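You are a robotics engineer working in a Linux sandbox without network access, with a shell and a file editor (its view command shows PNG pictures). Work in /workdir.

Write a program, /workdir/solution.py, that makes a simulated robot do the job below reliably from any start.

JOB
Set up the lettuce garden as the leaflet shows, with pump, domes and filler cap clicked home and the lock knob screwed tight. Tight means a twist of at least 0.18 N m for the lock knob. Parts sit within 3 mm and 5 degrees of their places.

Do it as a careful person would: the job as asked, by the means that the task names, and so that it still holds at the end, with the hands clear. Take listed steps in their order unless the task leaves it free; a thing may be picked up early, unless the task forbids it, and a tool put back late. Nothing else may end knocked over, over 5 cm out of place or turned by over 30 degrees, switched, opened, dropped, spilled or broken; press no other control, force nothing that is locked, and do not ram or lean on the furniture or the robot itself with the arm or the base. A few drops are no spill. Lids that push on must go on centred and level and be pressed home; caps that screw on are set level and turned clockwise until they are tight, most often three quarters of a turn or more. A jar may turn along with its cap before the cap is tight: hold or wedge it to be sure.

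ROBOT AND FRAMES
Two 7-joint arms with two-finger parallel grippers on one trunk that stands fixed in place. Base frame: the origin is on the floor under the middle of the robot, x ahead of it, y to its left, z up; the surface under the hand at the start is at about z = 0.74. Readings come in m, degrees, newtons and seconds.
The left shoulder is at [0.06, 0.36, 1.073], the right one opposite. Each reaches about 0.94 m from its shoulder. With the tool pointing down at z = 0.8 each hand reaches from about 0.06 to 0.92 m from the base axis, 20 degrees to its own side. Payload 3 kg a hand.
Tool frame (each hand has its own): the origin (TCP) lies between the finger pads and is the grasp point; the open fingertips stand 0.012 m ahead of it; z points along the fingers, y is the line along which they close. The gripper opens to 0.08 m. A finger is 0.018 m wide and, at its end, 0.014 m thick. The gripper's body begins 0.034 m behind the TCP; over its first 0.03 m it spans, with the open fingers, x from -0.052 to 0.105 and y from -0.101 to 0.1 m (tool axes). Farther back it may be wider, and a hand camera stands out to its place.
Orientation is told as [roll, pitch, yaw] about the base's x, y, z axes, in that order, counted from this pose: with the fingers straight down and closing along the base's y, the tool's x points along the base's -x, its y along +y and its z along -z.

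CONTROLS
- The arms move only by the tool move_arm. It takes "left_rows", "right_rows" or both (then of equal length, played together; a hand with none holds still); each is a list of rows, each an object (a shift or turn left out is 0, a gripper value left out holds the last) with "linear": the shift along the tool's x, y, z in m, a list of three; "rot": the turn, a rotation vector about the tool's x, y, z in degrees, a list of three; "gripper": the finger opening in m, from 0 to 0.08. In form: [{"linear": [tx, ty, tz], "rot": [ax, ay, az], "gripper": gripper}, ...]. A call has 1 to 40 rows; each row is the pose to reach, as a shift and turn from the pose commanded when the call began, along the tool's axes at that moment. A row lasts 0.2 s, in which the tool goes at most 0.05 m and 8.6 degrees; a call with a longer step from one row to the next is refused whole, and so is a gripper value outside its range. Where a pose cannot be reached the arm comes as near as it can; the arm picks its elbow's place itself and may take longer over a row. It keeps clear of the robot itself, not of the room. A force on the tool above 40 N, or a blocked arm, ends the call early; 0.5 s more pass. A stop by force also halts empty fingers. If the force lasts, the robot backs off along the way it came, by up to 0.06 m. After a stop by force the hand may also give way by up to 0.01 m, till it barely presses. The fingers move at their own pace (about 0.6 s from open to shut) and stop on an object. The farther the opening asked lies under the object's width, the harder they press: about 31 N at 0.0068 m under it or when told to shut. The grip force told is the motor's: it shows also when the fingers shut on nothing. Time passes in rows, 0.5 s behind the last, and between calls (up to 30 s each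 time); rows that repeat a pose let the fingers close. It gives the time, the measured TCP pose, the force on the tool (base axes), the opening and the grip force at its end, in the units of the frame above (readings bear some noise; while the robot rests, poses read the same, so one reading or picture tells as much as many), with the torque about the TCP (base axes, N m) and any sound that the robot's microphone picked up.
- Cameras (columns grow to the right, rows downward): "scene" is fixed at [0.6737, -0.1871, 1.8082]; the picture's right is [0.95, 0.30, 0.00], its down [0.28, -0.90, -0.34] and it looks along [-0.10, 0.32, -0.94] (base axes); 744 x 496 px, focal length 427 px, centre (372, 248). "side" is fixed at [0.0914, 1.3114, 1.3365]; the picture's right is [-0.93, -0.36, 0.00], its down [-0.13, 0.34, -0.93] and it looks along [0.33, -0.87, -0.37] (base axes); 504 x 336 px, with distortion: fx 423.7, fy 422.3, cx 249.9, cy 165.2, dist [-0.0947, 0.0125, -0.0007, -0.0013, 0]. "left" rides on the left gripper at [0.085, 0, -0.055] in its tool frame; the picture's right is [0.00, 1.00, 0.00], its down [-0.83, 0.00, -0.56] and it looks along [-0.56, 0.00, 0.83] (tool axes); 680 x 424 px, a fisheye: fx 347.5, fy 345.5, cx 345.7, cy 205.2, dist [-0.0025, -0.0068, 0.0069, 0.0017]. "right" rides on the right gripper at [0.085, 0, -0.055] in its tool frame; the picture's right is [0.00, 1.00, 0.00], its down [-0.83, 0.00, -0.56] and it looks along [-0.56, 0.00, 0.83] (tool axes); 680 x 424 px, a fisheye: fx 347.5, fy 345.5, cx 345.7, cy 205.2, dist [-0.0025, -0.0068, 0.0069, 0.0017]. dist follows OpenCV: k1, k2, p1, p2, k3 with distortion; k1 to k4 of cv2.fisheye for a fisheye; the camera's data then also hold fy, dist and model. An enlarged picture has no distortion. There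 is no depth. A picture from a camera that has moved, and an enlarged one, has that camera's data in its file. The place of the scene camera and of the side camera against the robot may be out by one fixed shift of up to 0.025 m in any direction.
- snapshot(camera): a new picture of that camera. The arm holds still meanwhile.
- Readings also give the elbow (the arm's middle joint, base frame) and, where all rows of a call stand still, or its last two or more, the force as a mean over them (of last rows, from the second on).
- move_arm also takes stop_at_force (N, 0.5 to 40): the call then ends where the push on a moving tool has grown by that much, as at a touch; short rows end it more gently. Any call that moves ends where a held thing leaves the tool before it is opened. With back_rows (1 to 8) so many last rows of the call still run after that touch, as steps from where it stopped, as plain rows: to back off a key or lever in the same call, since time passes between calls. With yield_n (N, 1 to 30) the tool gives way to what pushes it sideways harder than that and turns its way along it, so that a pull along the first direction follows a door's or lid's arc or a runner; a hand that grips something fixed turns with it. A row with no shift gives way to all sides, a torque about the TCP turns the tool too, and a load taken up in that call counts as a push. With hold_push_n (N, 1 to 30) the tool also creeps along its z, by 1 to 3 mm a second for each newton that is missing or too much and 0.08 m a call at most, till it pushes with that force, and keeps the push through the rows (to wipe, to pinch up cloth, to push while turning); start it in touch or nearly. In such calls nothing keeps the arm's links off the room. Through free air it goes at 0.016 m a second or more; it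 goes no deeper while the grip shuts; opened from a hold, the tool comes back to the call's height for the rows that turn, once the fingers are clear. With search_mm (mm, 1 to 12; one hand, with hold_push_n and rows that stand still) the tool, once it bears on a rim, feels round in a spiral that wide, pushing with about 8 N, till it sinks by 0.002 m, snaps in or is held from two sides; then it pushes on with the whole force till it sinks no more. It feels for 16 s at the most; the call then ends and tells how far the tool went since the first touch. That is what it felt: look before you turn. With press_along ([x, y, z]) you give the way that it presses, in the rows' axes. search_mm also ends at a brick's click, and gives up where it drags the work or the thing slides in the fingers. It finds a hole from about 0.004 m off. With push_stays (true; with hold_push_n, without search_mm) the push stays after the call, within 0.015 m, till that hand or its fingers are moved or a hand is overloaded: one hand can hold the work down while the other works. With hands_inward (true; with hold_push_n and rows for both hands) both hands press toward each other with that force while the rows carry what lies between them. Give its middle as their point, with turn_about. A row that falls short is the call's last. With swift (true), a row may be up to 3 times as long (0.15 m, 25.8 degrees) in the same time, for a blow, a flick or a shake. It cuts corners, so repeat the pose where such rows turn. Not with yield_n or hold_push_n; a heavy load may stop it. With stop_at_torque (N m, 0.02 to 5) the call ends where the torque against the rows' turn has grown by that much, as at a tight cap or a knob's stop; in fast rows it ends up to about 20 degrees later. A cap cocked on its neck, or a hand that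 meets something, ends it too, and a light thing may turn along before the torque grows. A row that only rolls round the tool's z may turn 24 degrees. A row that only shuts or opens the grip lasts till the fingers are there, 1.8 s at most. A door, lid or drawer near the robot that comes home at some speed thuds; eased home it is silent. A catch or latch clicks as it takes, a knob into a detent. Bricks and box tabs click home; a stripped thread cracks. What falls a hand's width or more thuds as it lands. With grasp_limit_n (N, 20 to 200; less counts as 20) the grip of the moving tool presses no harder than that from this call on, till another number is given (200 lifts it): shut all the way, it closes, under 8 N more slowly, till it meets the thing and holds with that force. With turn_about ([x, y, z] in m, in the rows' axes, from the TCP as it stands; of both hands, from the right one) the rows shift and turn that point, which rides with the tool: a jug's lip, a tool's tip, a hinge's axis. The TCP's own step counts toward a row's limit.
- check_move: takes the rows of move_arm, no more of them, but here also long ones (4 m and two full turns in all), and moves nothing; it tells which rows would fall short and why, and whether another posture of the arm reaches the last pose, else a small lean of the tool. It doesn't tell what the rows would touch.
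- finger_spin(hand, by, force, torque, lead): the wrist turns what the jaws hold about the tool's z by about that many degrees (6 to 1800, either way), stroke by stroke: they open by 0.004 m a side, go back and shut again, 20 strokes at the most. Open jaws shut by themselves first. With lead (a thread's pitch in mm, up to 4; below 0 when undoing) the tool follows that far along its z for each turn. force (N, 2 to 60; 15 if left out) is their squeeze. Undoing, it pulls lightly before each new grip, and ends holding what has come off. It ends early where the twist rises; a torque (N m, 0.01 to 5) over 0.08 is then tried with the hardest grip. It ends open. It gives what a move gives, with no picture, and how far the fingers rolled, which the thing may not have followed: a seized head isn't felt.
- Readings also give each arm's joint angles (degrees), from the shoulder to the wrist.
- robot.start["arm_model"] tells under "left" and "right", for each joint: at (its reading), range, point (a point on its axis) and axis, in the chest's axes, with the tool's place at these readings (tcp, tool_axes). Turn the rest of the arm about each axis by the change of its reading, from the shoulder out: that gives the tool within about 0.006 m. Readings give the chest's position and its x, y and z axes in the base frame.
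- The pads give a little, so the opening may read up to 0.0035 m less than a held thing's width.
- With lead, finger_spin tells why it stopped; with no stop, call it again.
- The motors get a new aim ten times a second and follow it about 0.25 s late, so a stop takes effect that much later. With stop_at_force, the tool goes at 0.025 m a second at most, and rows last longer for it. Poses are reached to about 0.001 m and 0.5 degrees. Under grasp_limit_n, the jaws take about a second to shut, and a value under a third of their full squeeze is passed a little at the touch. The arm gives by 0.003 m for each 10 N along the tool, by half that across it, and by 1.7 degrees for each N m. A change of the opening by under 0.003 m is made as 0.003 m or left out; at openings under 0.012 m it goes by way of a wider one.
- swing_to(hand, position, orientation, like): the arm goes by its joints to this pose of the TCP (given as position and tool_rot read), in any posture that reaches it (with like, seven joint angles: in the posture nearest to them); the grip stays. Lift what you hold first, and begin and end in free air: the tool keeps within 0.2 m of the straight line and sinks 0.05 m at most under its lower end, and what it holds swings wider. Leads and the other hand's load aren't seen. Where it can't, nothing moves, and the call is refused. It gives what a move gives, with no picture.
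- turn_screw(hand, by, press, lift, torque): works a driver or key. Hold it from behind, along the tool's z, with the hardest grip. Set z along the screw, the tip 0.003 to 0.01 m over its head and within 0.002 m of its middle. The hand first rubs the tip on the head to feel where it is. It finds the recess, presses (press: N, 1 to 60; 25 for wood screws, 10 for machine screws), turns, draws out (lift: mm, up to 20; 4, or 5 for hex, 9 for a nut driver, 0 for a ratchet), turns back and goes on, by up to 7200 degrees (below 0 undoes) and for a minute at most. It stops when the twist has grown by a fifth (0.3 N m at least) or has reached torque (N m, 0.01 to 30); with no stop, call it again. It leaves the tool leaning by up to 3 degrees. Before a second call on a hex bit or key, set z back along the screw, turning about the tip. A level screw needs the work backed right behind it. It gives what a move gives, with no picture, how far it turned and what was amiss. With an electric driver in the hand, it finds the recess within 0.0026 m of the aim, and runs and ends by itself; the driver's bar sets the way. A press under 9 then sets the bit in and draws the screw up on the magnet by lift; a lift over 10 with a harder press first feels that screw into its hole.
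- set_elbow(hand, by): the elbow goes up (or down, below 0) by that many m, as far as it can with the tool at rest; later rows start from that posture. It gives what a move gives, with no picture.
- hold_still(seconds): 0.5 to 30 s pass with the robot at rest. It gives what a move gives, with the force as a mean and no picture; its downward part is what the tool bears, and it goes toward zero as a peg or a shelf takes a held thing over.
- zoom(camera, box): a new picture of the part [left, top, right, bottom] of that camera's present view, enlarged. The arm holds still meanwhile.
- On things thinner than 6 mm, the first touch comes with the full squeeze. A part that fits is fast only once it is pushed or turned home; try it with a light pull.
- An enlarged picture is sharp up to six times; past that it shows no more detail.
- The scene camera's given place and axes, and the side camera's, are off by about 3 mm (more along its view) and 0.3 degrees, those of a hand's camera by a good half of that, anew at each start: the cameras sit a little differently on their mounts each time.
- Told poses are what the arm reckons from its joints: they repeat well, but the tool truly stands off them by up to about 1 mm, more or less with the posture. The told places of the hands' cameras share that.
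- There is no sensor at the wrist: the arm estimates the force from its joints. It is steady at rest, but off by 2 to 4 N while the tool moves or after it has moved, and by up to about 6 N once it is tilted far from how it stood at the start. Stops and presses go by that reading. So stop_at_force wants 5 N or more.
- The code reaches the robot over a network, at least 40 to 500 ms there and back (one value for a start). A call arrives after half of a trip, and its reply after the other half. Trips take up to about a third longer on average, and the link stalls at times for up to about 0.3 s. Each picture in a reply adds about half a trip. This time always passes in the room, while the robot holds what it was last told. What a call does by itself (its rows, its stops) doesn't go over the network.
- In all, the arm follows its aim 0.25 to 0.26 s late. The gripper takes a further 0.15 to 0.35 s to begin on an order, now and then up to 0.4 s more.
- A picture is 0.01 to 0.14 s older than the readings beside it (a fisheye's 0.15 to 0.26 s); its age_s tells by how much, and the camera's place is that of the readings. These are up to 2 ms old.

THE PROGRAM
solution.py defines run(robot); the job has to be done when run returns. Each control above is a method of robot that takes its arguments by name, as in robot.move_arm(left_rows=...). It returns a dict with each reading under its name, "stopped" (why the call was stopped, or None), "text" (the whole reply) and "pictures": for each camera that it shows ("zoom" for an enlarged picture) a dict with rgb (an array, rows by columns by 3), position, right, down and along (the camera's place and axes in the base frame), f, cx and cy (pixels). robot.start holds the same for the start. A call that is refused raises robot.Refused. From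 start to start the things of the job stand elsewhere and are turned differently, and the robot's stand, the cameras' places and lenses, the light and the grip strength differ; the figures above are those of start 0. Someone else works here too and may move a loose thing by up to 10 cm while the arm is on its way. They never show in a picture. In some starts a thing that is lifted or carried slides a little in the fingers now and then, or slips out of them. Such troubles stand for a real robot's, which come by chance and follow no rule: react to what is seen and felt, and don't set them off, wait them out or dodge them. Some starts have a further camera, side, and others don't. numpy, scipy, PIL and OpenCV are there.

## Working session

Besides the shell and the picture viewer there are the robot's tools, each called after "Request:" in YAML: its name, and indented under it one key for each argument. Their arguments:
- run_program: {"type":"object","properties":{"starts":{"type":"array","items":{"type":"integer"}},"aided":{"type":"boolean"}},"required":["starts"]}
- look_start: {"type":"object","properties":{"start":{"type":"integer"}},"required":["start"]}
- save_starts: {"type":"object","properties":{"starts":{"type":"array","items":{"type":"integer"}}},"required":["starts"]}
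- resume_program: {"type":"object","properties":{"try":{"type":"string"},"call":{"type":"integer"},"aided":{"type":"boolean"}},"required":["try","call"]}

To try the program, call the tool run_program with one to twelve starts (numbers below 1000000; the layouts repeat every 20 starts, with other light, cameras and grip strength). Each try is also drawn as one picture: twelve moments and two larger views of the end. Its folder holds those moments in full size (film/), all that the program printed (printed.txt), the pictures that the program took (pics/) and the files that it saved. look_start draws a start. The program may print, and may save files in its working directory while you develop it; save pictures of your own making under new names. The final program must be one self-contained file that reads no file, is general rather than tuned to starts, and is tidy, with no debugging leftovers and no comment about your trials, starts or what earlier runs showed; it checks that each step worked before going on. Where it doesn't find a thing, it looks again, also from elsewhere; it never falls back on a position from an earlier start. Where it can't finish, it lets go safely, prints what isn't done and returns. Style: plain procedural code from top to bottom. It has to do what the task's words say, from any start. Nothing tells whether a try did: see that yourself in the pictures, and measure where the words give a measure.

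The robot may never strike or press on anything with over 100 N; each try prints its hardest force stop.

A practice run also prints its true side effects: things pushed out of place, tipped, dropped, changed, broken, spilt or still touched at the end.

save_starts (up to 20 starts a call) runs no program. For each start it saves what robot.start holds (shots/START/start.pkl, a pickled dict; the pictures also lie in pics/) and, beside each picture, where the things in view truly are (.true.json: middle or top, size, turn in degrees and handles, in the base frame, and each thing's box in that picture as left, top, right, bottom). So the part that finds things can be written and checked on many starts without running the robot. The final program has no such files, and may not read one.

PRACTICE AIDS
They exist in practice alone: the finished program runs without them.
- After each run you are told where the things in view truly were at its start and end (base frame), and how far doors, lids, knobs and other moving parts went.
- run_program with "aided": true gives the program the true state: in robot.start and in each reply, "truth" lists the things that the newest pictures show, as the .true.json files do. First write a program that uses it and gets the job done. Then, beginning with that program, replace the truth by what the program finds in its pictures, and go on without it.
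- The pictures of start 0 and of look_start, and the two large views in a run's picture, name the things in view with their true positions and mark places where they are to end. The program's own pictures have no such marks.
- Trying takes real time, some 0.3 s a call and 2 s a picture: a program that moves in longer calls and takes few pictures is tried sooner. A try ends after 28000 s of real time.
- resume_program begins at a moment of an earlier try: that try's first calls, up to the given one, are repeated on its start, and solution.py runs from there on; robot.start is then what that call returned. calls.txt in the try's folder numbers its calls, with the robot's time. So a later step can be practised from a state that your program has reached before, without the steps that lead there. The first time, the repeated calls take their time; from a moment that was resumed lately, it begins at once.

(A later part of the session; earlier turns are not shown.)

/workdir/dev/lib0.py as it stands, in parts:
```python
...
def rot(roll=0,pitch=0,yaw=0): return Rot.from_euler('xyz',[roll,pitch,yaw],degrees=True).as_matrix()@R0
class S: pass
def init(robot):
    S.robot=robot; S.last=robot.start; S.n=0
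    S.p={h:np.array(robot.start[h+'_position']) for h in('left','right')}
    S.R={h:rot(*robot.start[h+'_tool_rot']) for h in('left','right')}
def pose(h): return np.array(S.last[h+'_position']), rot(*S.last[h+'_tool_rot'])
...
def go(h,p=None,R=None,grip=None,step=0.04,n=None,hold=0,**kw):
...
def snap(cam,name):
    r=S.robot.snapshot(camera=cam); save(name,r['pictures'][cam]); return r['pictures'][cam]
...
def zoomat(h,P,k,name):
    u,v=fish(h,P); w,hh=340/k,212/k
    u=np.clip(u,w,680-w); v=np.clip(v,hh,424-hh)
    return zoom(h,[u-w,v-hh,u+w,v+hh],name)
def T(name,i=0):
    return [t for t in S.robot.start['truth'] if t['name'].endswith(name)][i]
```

```bash
cd /workdir; ls runs/004_start0 . ; cat > dev/mont.py <<'EOF'
import sys,cv2,numpy as np
out,cols=sys.argv[1],int(sys.argv[2]); flip=sys.argv[3]=='f'; sc=float(sys.argv[4])
ims=[]
for f in sys.argv[5:]:
    im=cv2.imread(f)
    if flip: im=im[::-1,::-1].copy()
    im=cv2.resize(im,None,fx=sc,fy=sc,interpolation=cv2.INTER_AREA if sc<1 else cv2.INTER_CUBIC)
    cv2.putText(im,f.split('/')[-1][:-4],(4,14),0,0.5,(0,0,255),1,cv2.LINE_AA)
    ims.append(im)
h=max(i.shape[0] for i in ims); w=max(i.shape[1] for i in ims)
rows=(len(ims)+cols-1)//cols
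M=np.zeros((rows*h,cols*w,3),np.uint8)
for k,i in enumerate(ims): M[k//cols*h:k//cols*h+i.shape[0],k%cols*w:k%cols*w+i.shape[1]]=i
cv2.imwrite(out,M)
EOF
cd runs/004_start0; python3 ../../dev/mont.py /tmp/m.png 3 f 0.9 leaf22.png leaf12.png leaf02.png leaf21.png leaf11.png leaf01.png leaf20.png leaf10.png leaf00.png leaf.png
```

```text
.:
dev
pics
runs
shots
solution.py
start0

runs/004_start0:
calls.txt
film
film.png
leaf.pkl
leaf.png
leaf00.pkl
leaf00.png
leaf01.pkl
leaf01.png
leaf02.pkl
leaf02.png
leaf10.pkl
leaf10.png
leaf11.pkl
leaf11.png
leaf12.pkl
leaf12.png
leaf20.pkl
leaf20.png
leaf21.pkl
leaf21.png
leaf22.pkl
leaf22.png
pics
printed.txt
solution.py
```

View /tmp/m.png

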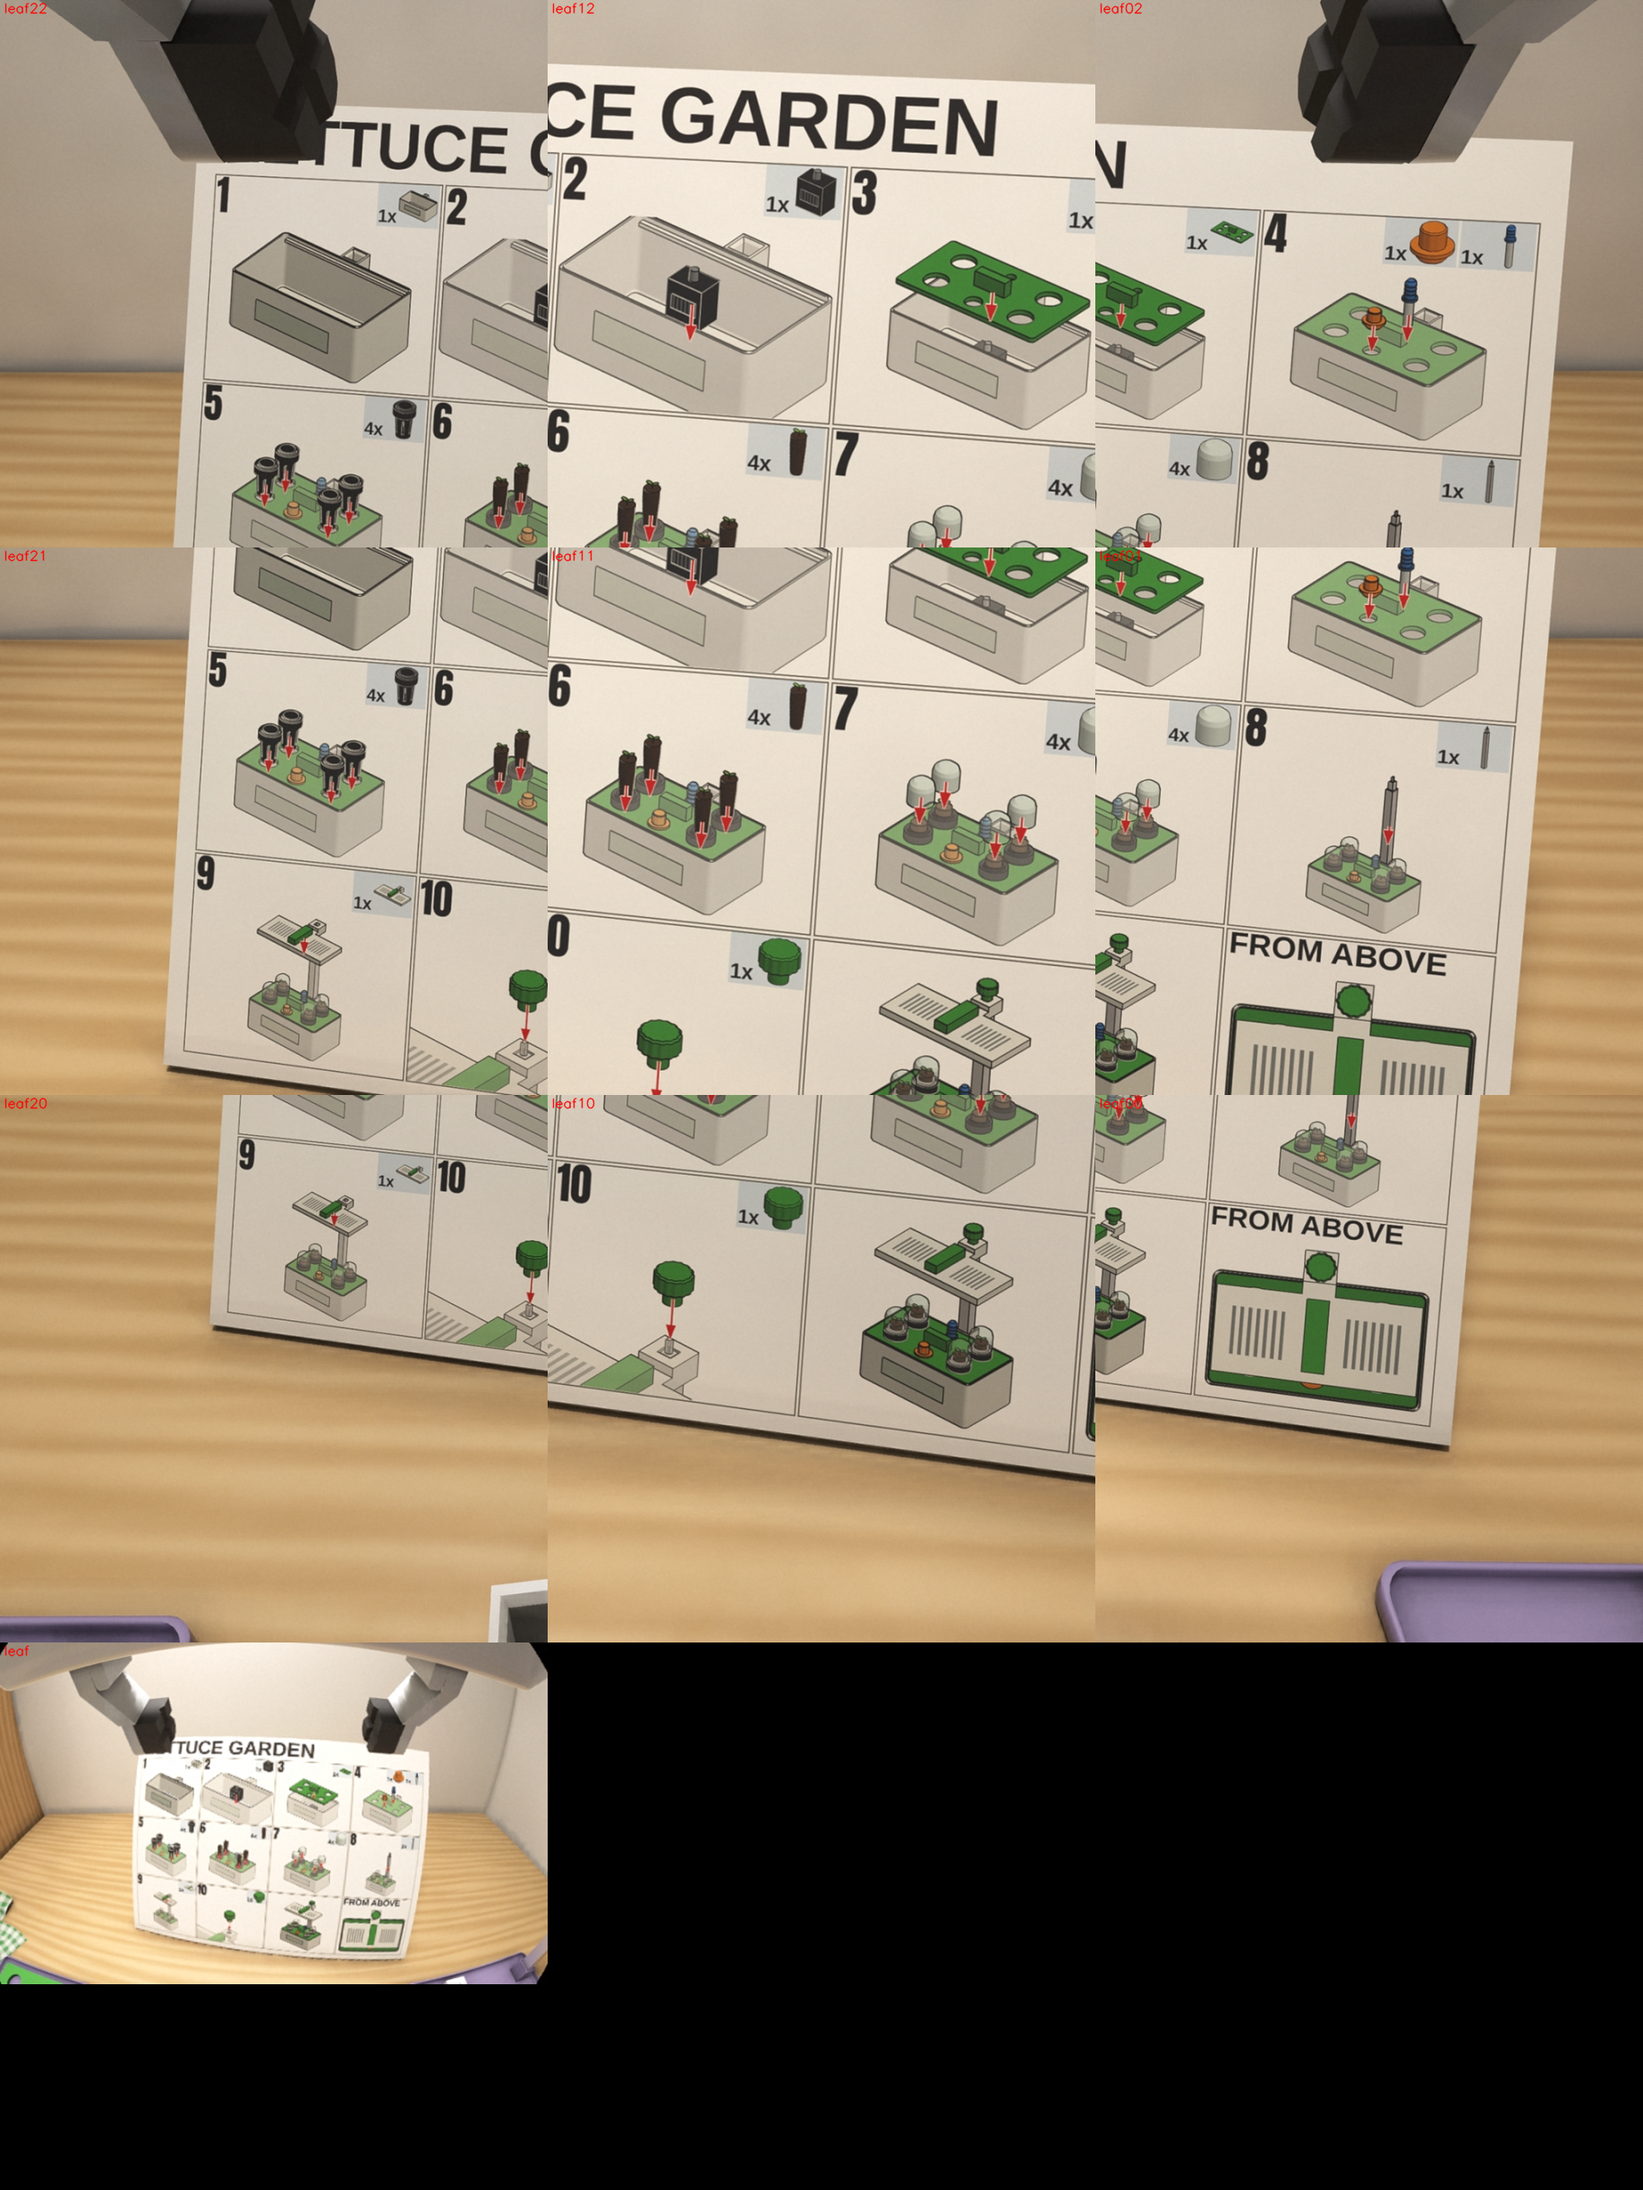

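```bash
cd /workdir; python3 -c "
import pickle
for n in ['leaf','leaf00','leaf11','leaf22']:
    d=pickle.load(open(f'runs/004_start0/{n}.pkl','rb'))['pic']; print({a:(b.shape if a=='rgb' else b) for a,b in d.items()})
"
cat dev/lib0.py > solution.py; cat >> solution.py <<'EOF'
def view(h,P,dist,pitch,yaw,k,name):
    R=rot(0,pitch,yaw)
    # camera looks at P from dist, aimed a little above the fingers
    d=R@np.array([-0.40,0,0.9165])
    cam=np.array(P)-d*dist
    go(h,cam-R@np.array([0.085,0,-0.055]),R,hold=2)
    zoomat(h,P,k,name)
def run(robot):
    init(robot)
    go('right',[0.45,-0.35,1.15])
    h='left'
    view(h,[0.575,0.155,0.78],0.26,23,0,2.0,'base_top')
    zoomat(h,[0.572,0.153,0.745],6,'base_seat')
    zoomat(h,[0.645,0.161,0.82],6,'base_sock')
    view(h,[0.575,0.155,0.78],0.27,-15,0,2.0,'base_obl')
    zoomat(h,[0.645,0.161,0.82],6,'base_sock_obl')
    view(h,[0.612,0.465,0.75],0.26,23,0,2.0,'deck_top')
    view(h,[0.612,0.465,0.75],0.26,-15,0,2.0,'deck_obl')
    zoomat(h,[0.64,0.325,0.77],6,'pump_obl')
    zoomat(h,[0.575,0.325,0.79],5,'gauge_obl')
    view(h,[0.64,0.325,0.77],0.22,23,0,6,'pump_top')
    view(h,[0.512,0.401,0.78],0.2,23,0,6,'basket_top')
    view(h,[0.48,0.401,0.78],0.2,0,70,3,'basket_obl')
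    go('left',[0.45,0.45,1.15],rot())
    h='right'
    view(h,[0.611,-0.126,0.76],0.30,23,0,2.2,'hood_top')
    zoomat(h,[0.665,-0.126,0.77],6,'hood_sock')
    view(h,[0.58,-0.126,0.76],0.27,-10,0,2.2,'hood_obl')
    zoomat(h,[0.535,-0.269,0.76],6,'cap_obl')
    zoomat(h,[0.595,-0.269,0.76],6,'knob_obl')
    view(h,[0.475,-0.112,0.76],0.2,-10,0,6,'dome_obl')
    view(h,[0.457,0.064,0.76],0.2,23,0,6,'dome_top')
    go(h,[0.5,-0.1,1.1],rot())
    view(h,[0.655,-0.269,0.96],0.22,-20,0,6,'post_top')
    zoomat(h,[0.655,-0.269,0.76],6,'post_foot')
    snap(h,'post_all')
EOF
```

```text
{'position': array([0.5605, 0.1295, 1.0943]), 'right': array([ 6.0e-04,  1.0e+00, -1.1e-03]), 'down': array([5.166e-01, 6.000e-04, 8.562e-01]), 'along': array([ 0.8562, -0.0011, -0.5166]), 'f': 347.5, 'cx': 345.7, 'cy': 205.2, 'fy': 345.5, 'dist': array([-0.0025, -0.0068,  0.0069,  0.0017]), 'model': 'fisheye', 'age_s': 0.212, 'rgb': (424, 680, 3)}
{'position': array([0.5607, 0.1295, 1.0942]), 'right': array([ 6.0e-04,  1.0e+00, -1.4e-03]), 'down': array([5.161e-01, 8.000e-04, 8.565e-01]), 'along': array([ 0.8565, -0.0013, -0.5161]), 'f': 983.2, 'cx': 813.0, 'cy': 840.6, 'age_s': 0.216, 'rgb': (680, 680, 3)}
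{'position': array([0.5606, 0.1296, 1.0942]), 'right': array([ 7.0e-04,  1.0e+00, -1.6e-03]), 'down': array([0.5157, 0.001 , 0.8568]), 'along': array([ 0.8567, -0.0015, -0.5157]), 'f': 1318.9, 'cx': 342.8, 'cy': 550.2, 'age_s': 0.208, 'rgb': (680, 680, 3)}
{'position': array([0.5606, 0.1296, 1.0943]), 'right': array([ 7.0e-04,  1.0e+00, -1.6e-03]), 'down': array([0.5157, 0.001 , 0.8567]), 'along': array([ 0.8567, -0.0015, -0.5157]), 'f': 1128.2, 'cx': -144.8, 'cy': 192.9, 'age_s': 0.234, 'rgb': (680, 680, 3)}
```

Request:
run_program:
  starts: [0]

```text
start 0: the program ran to its end; ended at 38 s after 37 calls; force stops 0; side effects: none; picture: runs/005_start0/film.png
truly, at the start (base frame, m): garden base middle [0.588, 0.155, 0.782], turned -84.0 degrees; grow deck middle [0.612, 0.465, 0.757], turned -90.0 degrees; water gauge middle [0.575, 0.325, 0.785], turned -90.0 degrees; grow basket middle [0.512, 0.537, 0.771], turned -90.0 degrees; seed plug middle [0.453, 0.537, 0.774], turned -90.0 degrees; grow basket middle [0.512, 0.469, 0.771], turned -90.0 degrees; seed plug middle [0.453, 0.469, 0.774], turned -90.0 degrees; grow basket middle [0.512, 0.401, 0.771], turned -90.0 degrees; seed plug middle [0.453, 0.401, 0.774], turned -90.0 degrees; grow basket middle [0.512, 0.333, 0.771], turned -90.0 degrees; seed plug middle [0.453, 0.333, 0.774], turned -90.0 degrees; lamp post middle [0.655, -0.269, 0.859], turned -91.0 degrees; lamp hood middle [0.611, -0.126, 0.757], turned -91.0 degrees; water pump middle [0.64, 0.325, 0.768], turned -90.0 degrees; grow dome middle [0.457, 0.064, 0.758], turned -30.0 degrees; grow dome middle [0.475, -0.112, 0.762], turned -91.0 degrees
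truly, at the end (base frame, m): garden base middle [0.588, 0.155, 0.782], turned -84.0 degrees; grow deck middle [0.612, 0.465, 0.757], turned -90.0 degrees; water gauge middle [0.575, 0.325, 0.785], turned -90.0 degrees; grow basket middle [0.512, 0.537, 0.771], turned -90.0 degrees; seed plug middle [0.453, 0.537, 0.774], turned -90.0 degrees; grow basket middle [0.512, 0.469, 0.771], turned -90.0 degrees; seed plug middle [0.453, 0.469, 0.774], turned -90.0 degrees; grow basket middle [0.512, 0.401, 0.771], turned -90.0 degrees; seed plug middle [0.453, 0.401, 0.774], turned -90.0 degrees; grow basket middle [0.512, 0.333, 0.771], turned -90.0 degrees; seed plug middle [0.453, 0.333, 0.774], turned -90.0 degrees; lamp post middle [0.655, -0.269, 0.859], turned -91.0 degrees; lamp hood middle [0.611, -0.126, 0.757], turned -91.0 degrees; water pump middle [0.64, 0.325, 0.768], turned -90.0 degrees; grow dome middle [0.457, 0.064, 0.758], turned -30.0 degrees; grow dome middle [0.475, -0.112, 0.762], turned -91.0 degrees
465  0.9221] {} -> t=12.8 p=[0.5454, 0.465, 0.9216] rot=[0.1, -15.1, -0.3] F=[0.7, -1.3, -0.7] M=[0.22, 0.03, 0.1] w=0.0801 g=0.1 stop=None | left joints allow a turn about the tool's z of: [180.0, -140.0] []
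go left [0.6945 0.325  0.9061] {} -> t=15.5 p=[0.6945, 0.3246, 0.9057] rot=[-0.1, 23.1, 0.0] F=[2.1, -0.3, -0.4] M=[0.17, 0.23, 0.0] w=0.0801 g=0.0 stop=None | left joints allow a turn about the tool's z of: [230.0, -130.0] []
go left [0.5667 0.401  0.8961] {} -> t=17.5 p=[0.5659, 0.4007, 0.896] rot=[-0.1, 23.0, 0.0] F=[0.0, -2.5, 0.1] M=[0.36, 0.07, 0.07] w=0.0801 g=0.1 stop=None | left joints allow a turn about the tool's z of: [210.0, -130.0] []
go left [0.4817 0.4057 0.9083] {} -> t=20.9 p=[0.4817, 0.4053, 0.9081] rot=[-0.2, 0.1, 70.1] F=[3.3, -1.9, 0.4] M=[0.08, 0.27, -0.05] w=0.0801 g=0.0 stop=None | left joints allow a turn about the tool's z of: [270.0, -50.0] []
go left [0.45 0.45 1.15] {} -> t=23.5 p=[0.4501, 0.4505, 1.15] rot=[-0.2, 0.0, 0.0] F=[0.1, -1.5, -1.6] M=[0.19, 0.2, 0.08] w=0.0801 g=0.1 stop=None | left joints allow a turn about the tool's z of: [250.0, -190.0] []
go right [ 0.6647 -0.126   0.9761] {} -> t=26.5 p=[0.6644, -0.1257, 0.976] rot=[0.0, 23.0, -0.1] F=[0.5, 2.1, -2.3] M=[-0.37, 0.0, 0.16] w=0.0801 g=0.2 stop=None | right joints allow a turn about the tool's z of: [110.0, -240.0] []
go right [ 0.5239 -0.126   0.9455] {} -> t=28.8 p=[0.5233, -0.1258, 0.9454] rot=[0.1, -10.1, -0.2] F=[0.1, 1.0, -2.2] M=[-0.13, -0.18, 0.2] w=0.0801 g=0.0 stop=None | right joints allow a turn about the tool's z of: [80.0, -240.0] []
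go right [ 0.4576 -0.112   0.8872] {} -> t=31.0 p=[0.4577, -0.1118, 0.8874] rot=[0.0, -10.0, -0.2] F=[0.9, -0.1, -0.1] M=[-0.08, -0.31, 0.19] w=0.0801 g=0.0 stop=None | right joints allow a turn about the tool's z of: [70.0, -250.0] []
go right [0.5117 0.064  0.8761] {} -> t=33.1 p=[0.5116, 0.064, 0.8761] rot=[-0.2, 22.9, 0.0] F=[0.8, 2.6, -0.7] M=[-0.44, -0.02, 0.02] w=0.0801 g=0.0 stop=None | right joints allow a turn about the tool's z of: [90.0, -280.0] []
go right [ 0.5 -0.1  1.1] {} -> t=35.3 p=[0.4996, -0.1003, 1.1004] rot=[-0.1, -0.1, 0.0] F=[1.8, 2.0, -1.3] M=[-0.36, -0.02, -0.01] w=0.0801 g=0.1 stop=None | right joints allow a turn about the tool's z of: [90.0, -240.0] []
go right [ 0.602  -0.269   1.0968] {} -> t=37.3 p=[0.6012, -0.2695, 1.0971] rot=[0.0, -20.1, -0.1] F=[-0.4, 0.2, -2.5] M=[-0.18, -0.12, 0.0] w=0.0801 g=0.1 stop=None | right joints allow a turn about the tool's z of: [100.0, -230.0] []
```

```bash
cd /workdir/runs/005_start0; python3 ../../dev/mont.py /tmp/m.png 3 f 0.9 base_top.png base_seat.png base_sock.png base_obl.png base_sock_obl.png deck_top.png deck_obl.png pump_obl.png pump_top.png;  python3 ../../dev/mont.py /tmp/m2.png 3 f 0.9 gauge_obl.png basket_top.png basket_obl.png hood_top.png hood_sock.png hood_obl.png cap_obl.png knob_obl.png dome_obl.png dome_top.png post_top.png post_foot.png
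```

```text
(no output)
```

View /tmp/m.png

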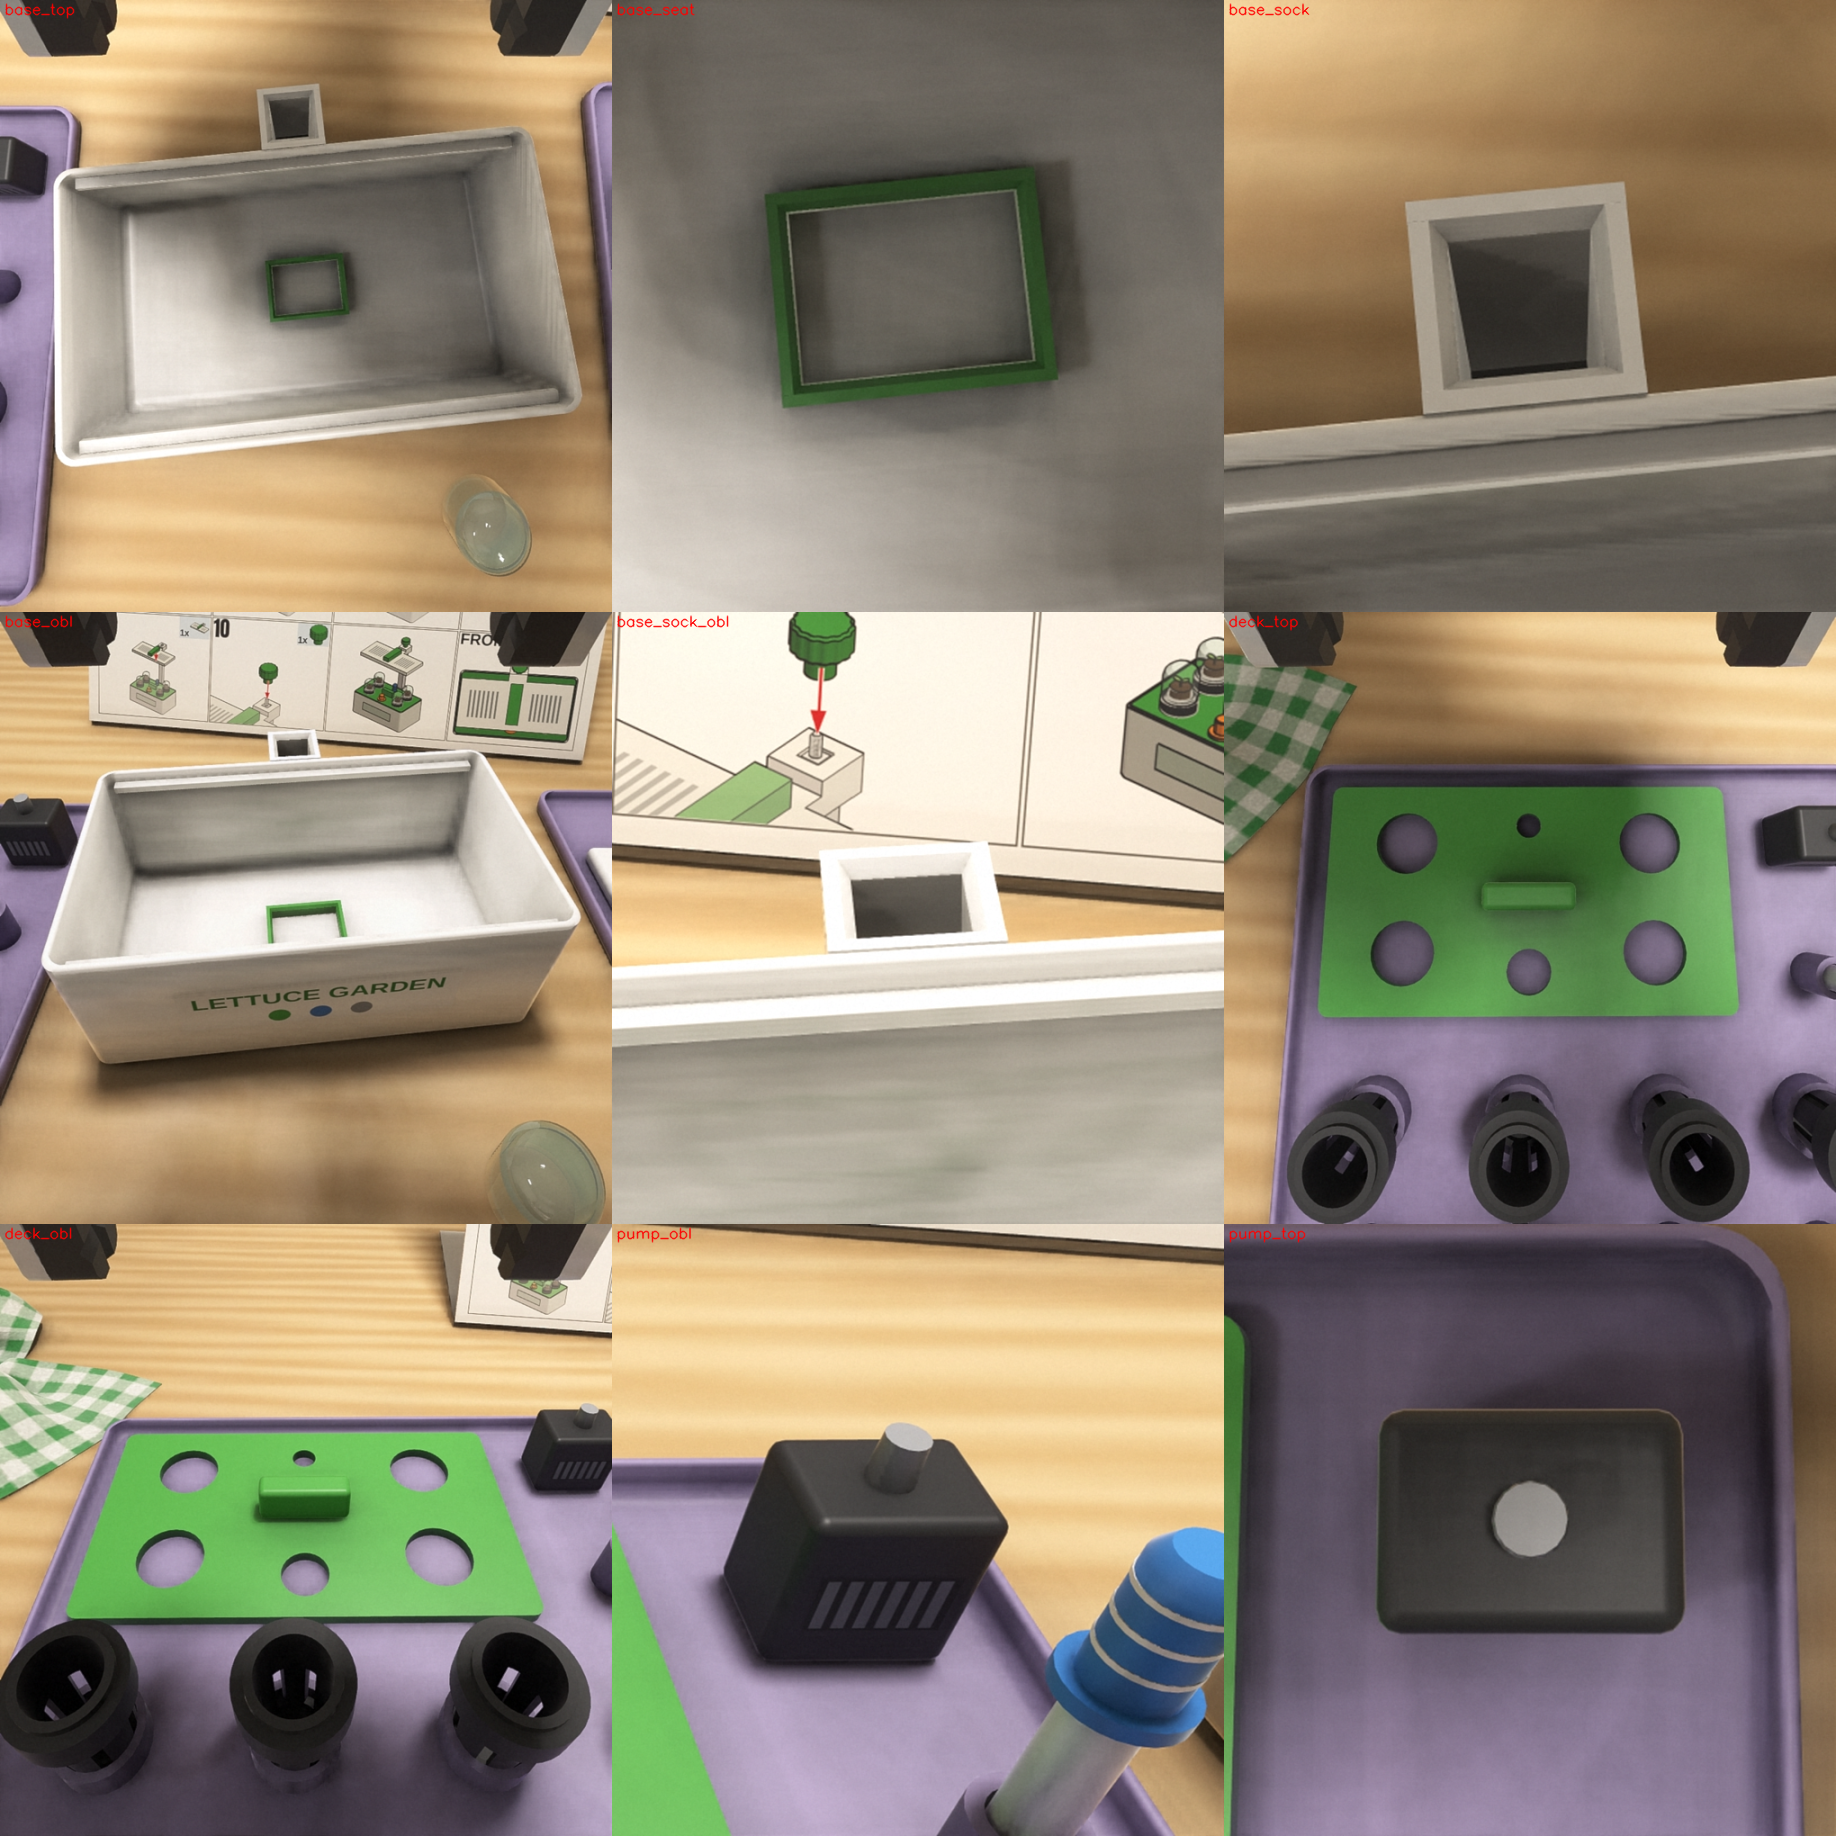

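View /tmp/m2.png

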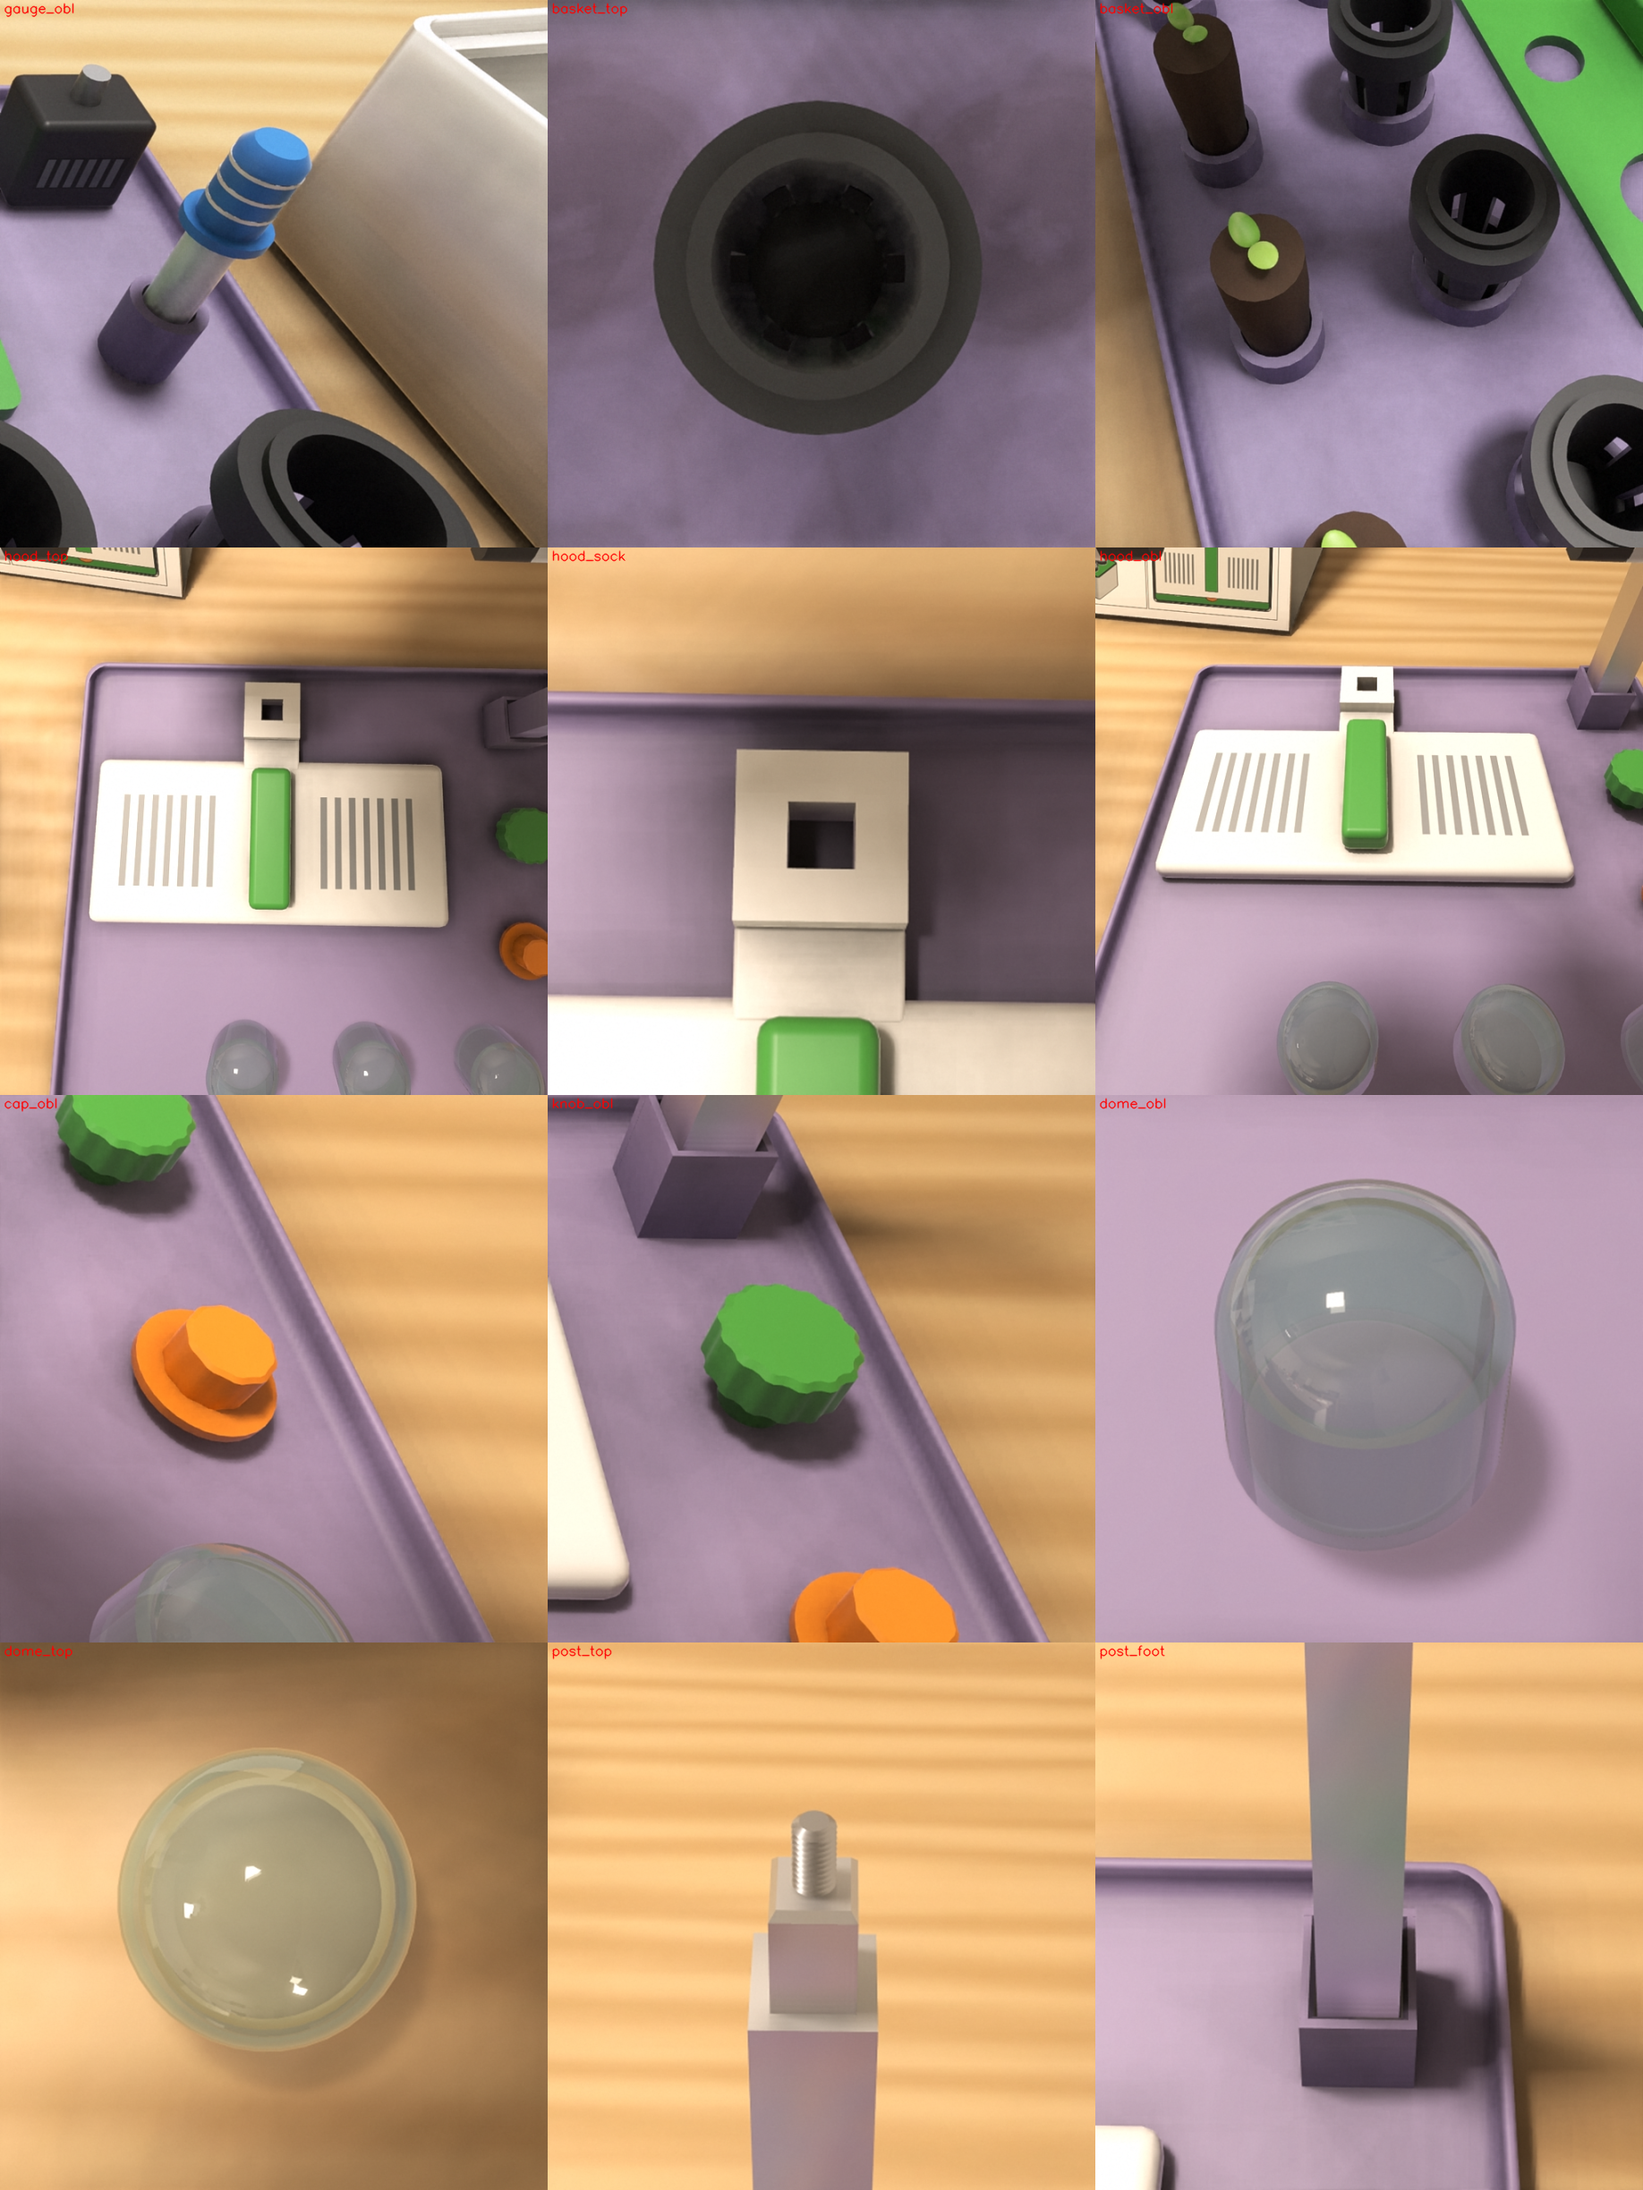

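```bash
cd /workdir; cat > /tmp/a.py <<'EOF'
import pickle, numpy as np, cv2
from scipy.spatial.transform import Rotation as Rot
R0=np.diag([-1.,1.,-1.])
crops=[]
for s in range(20):
    d=pickle.load(open(f'shots/{s}/start.pkl','rb'))
    o=[]
    for h in('left','right'):
        p=d['pictures'][h]; R=np.array(d['arm_model'][h]['tool_axes']).T
        off=R0.T@(p['position']-np.array(d[h+'_position']))
        Rc=np.array([p['right'],p['down'],p['along']]).T
        a=np.radians(34.2)
        Rm=np.array([[0,1,0],[-np.cos(a),0,-np.sin(a)],[-np.sin(a),0,np.cos(a)]]).T
        w=Rot.from_matrix((R0@Rm).T@Rc).as_rotvec(degrees=True)
        o.append(f"{np.round(off*1000,1)} {np.round(w,2)} {p['cx']} {p['cy']}")
        if s<8: crops.append(cv2.resize(p['rgb'][270:370,160:260,::-1],None,fx=2,fy=2,interpolation=cv2.INTER_CUBIC))
    print(s,*o)
M=np.vstack([np.hstack(crops[0::2]),np.hstack(crops[1::2])]); cv2.imwrite('/tmp/m.png',M)
EOF
python3 /tmp/a.py
```

```text
0 [ 84.2  -0.4 -55.3] [-0.   -0.04 -0.05] 345.7 205.2 [ 86.3   0.2 -54.3] [ 0.02 -0.05 -0.07] 345.7 205.2
1 [ 86.   -0.4 -55.4] [-0.02 -0.01 -0.04] 345.7 205.2 [ 84.1   0.7 -54.2] [-0.04 -0.01 -0.04] 345.7 205.2
2 [ 83.7   0.  -55.2] [ 0.03  0.08 -0.01] 345.7 205.2 [ 86.4  -0.6 -54.3] [ 0.04  0.08 -0.02] 345.7 205.2
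3 [ 85.8   0.3 -55.4] [-0.12 -0.   -0.02] 345.7 205.2 [ 84.    0.  -54.4] [-0.11  0.06  0.07] 345.7 205.2
4 [ 84.    0.7 -55.3] [-0.07  0.02  0.04] 345.7 205.2 [ 85.7  -1.1 -54.2] [-0.09  0.02  0.07] 345.7 205.2
5 [ 85.   -1.7 -55.4] [-0.04  0.03 -0.24] 345.7 205.2 [ 85.4   1.1 -54.2] [-0.   -0.06 -0.05] 345.7 205.2
6 [ 84.9   1.2 -55.4] [-0.07  0.09 -0.12] 345.7 205.2 [ 85.   -1.4 -54.2] [-0.02  0.06 -0.07] 345.7 205.2
7 [ 85.7  -0.7 -55.4] [-0.06 -0.06  0.03] 345.7 205.2 [ 84.6   0.9 -54.3] [-0.12 -0.04 -0.14] 345.7 205.2
8 [ 86.2  -0.2 -55.3] [-0.02 -0.05  0.01] 345.7 205.2 [ 84.4   1.1 -54.2] [-0.    0.01 -0.1 ] 345.7 205.2
9 [ 85.   -0.7 -55.1] [ 0.09  0.02 -0.02] 345.7 205.2 [ 85.5   0.9 -54.2] [ 0.07  0.01 -0.02] 345.7 205.2
10 [ 85.9   0.3 -55.6] [ 0.03  0.02 -0.17] 345.7 205.2 [ 84.2  -0.2 -54.2] [-0.03  0.07  0.05] 345.7 205.2
11 [ 84.4   0.8 -55.4] [-0.04  0.07  0.03] 345.7 205.2 [ 85.3  -1.  -54.4] [-0.    0.04  0.04] 345.7 205.2
12 [ 84.2  -0.1 -55.5] [ 0.02  0.04 -0.13] 345.7 205.2 [ 86.1  -0.2 -54.3] [-0.06  0.01 -0.03] 345.7 205.2
13 [ 84.9  -0.8 -55.1] [-0.02 -0.22 -0.03] 345.7 205.2 [ 86.    0.5 -54.2] [-0.05 -0.15  0.13] 345.7 205.2
14 [ 85.7  -0.9 -55.3] [-0.12 -0.04  0.01] 345.7 205.2 [ 84.7   1.  -54.8] [ 0.05 -0.1   0.05] 345.7 205.2
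15 [ 85.8  -0.8 -55. ] [-0.03 -0.01 -0.28] 345.7 205.2 [ 84.4   0.7 -54.5] [ 0.04 -0.01 -0.05] 345.7 205.2
16 [ 86.2   0.4 -55.3] [-0.01  0.02 -0.03] 345.7 205.2 [ 83.7   0.  -54.2] [ 0.05 -0.01  0.11] 345.7 205.2
17 [ 85.6  -1.3 -55.1] [ 0.06  0.01 -0.03] 345.7 205.2 [ 85.6   1.2 -54. ] [ 0.06  0.01 -0.04] 345.7 205.2
18 [ 84.5  -0.8 -55.3] [ 0.1   0.05 -0.23] 345.7 205.2 [ 85.6   0.5 -54.3] [ 0.01 -0.01 -0.07] 345.7 205.2
19 [ 85.4   0.8 -54.9] [-0.08 -0.03 -0.07] 345.7 205.2 [ 84.3  -0.7 -54.4] [-0.07 -0.02 -0.15] 345.7 205.2
```

View /tmp/m.png

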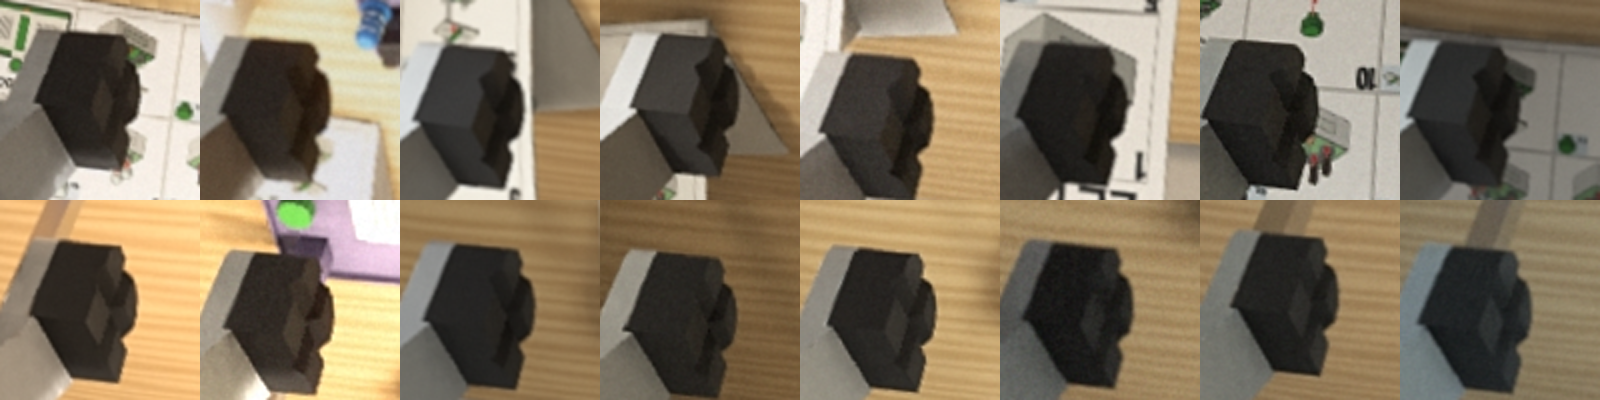

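```bash
cd /workdir; cat dev/lib0.py > solution.py; cat >> solution.py <<'EOF'
def show(h):
    r=S.robot.hold_still(seconds=0.5); S.last=r
    pic=S.robot.snapshot(camera=h)
    print(pic.keys())
    pic=pic['pictures'][h]
    p,R=pose(h)
    e=pic['position']-p-R@np.array([0.085,0,-0.055])
    Rc=np.array([pic['right'],pic['down'],pic['along']]).T
    a=np.radians(34.2)
    Rm=np.array([[0,1,0],[-np.cos(a),0,-np.sin(a)],[-np.sin(a),0,np.cos(a)]]).T
    print('SHOW',h,p,r[h+'_tool_rot'],'base',np.round(e*1000,1),'tool',np.round(R.T@e*1000,1),'rot',np.round(Rot.from_matrix((R@Rm).T@Rc).as_rotvec(degrees=True),2),'cmd err',np.round((p-S.p[h])*1000,1),r[h+'_joint angles'])
def run(robot):
    init(robot)
    show('left'); show('right')
    go('right',[0.45,-0.35,1.15]); show('right')
    h='left'
    for p,y in [([0.6,0.2,1.0],0),([0.6,0.2,1.0],90),([0.6,0.2,1.0],170),([0.6,0.2,1.0],0),([0.6,0.2,1.0],-80),([0.6,0.2,0.9],0),([0.5,0.5,0.9],0),([0.5,0.0,0.9],0),([0.7,0.4,0.9],0)]:
        go(h,p,rot(0,0,y)); show(h)
EOF
```

```text
(no output)
```

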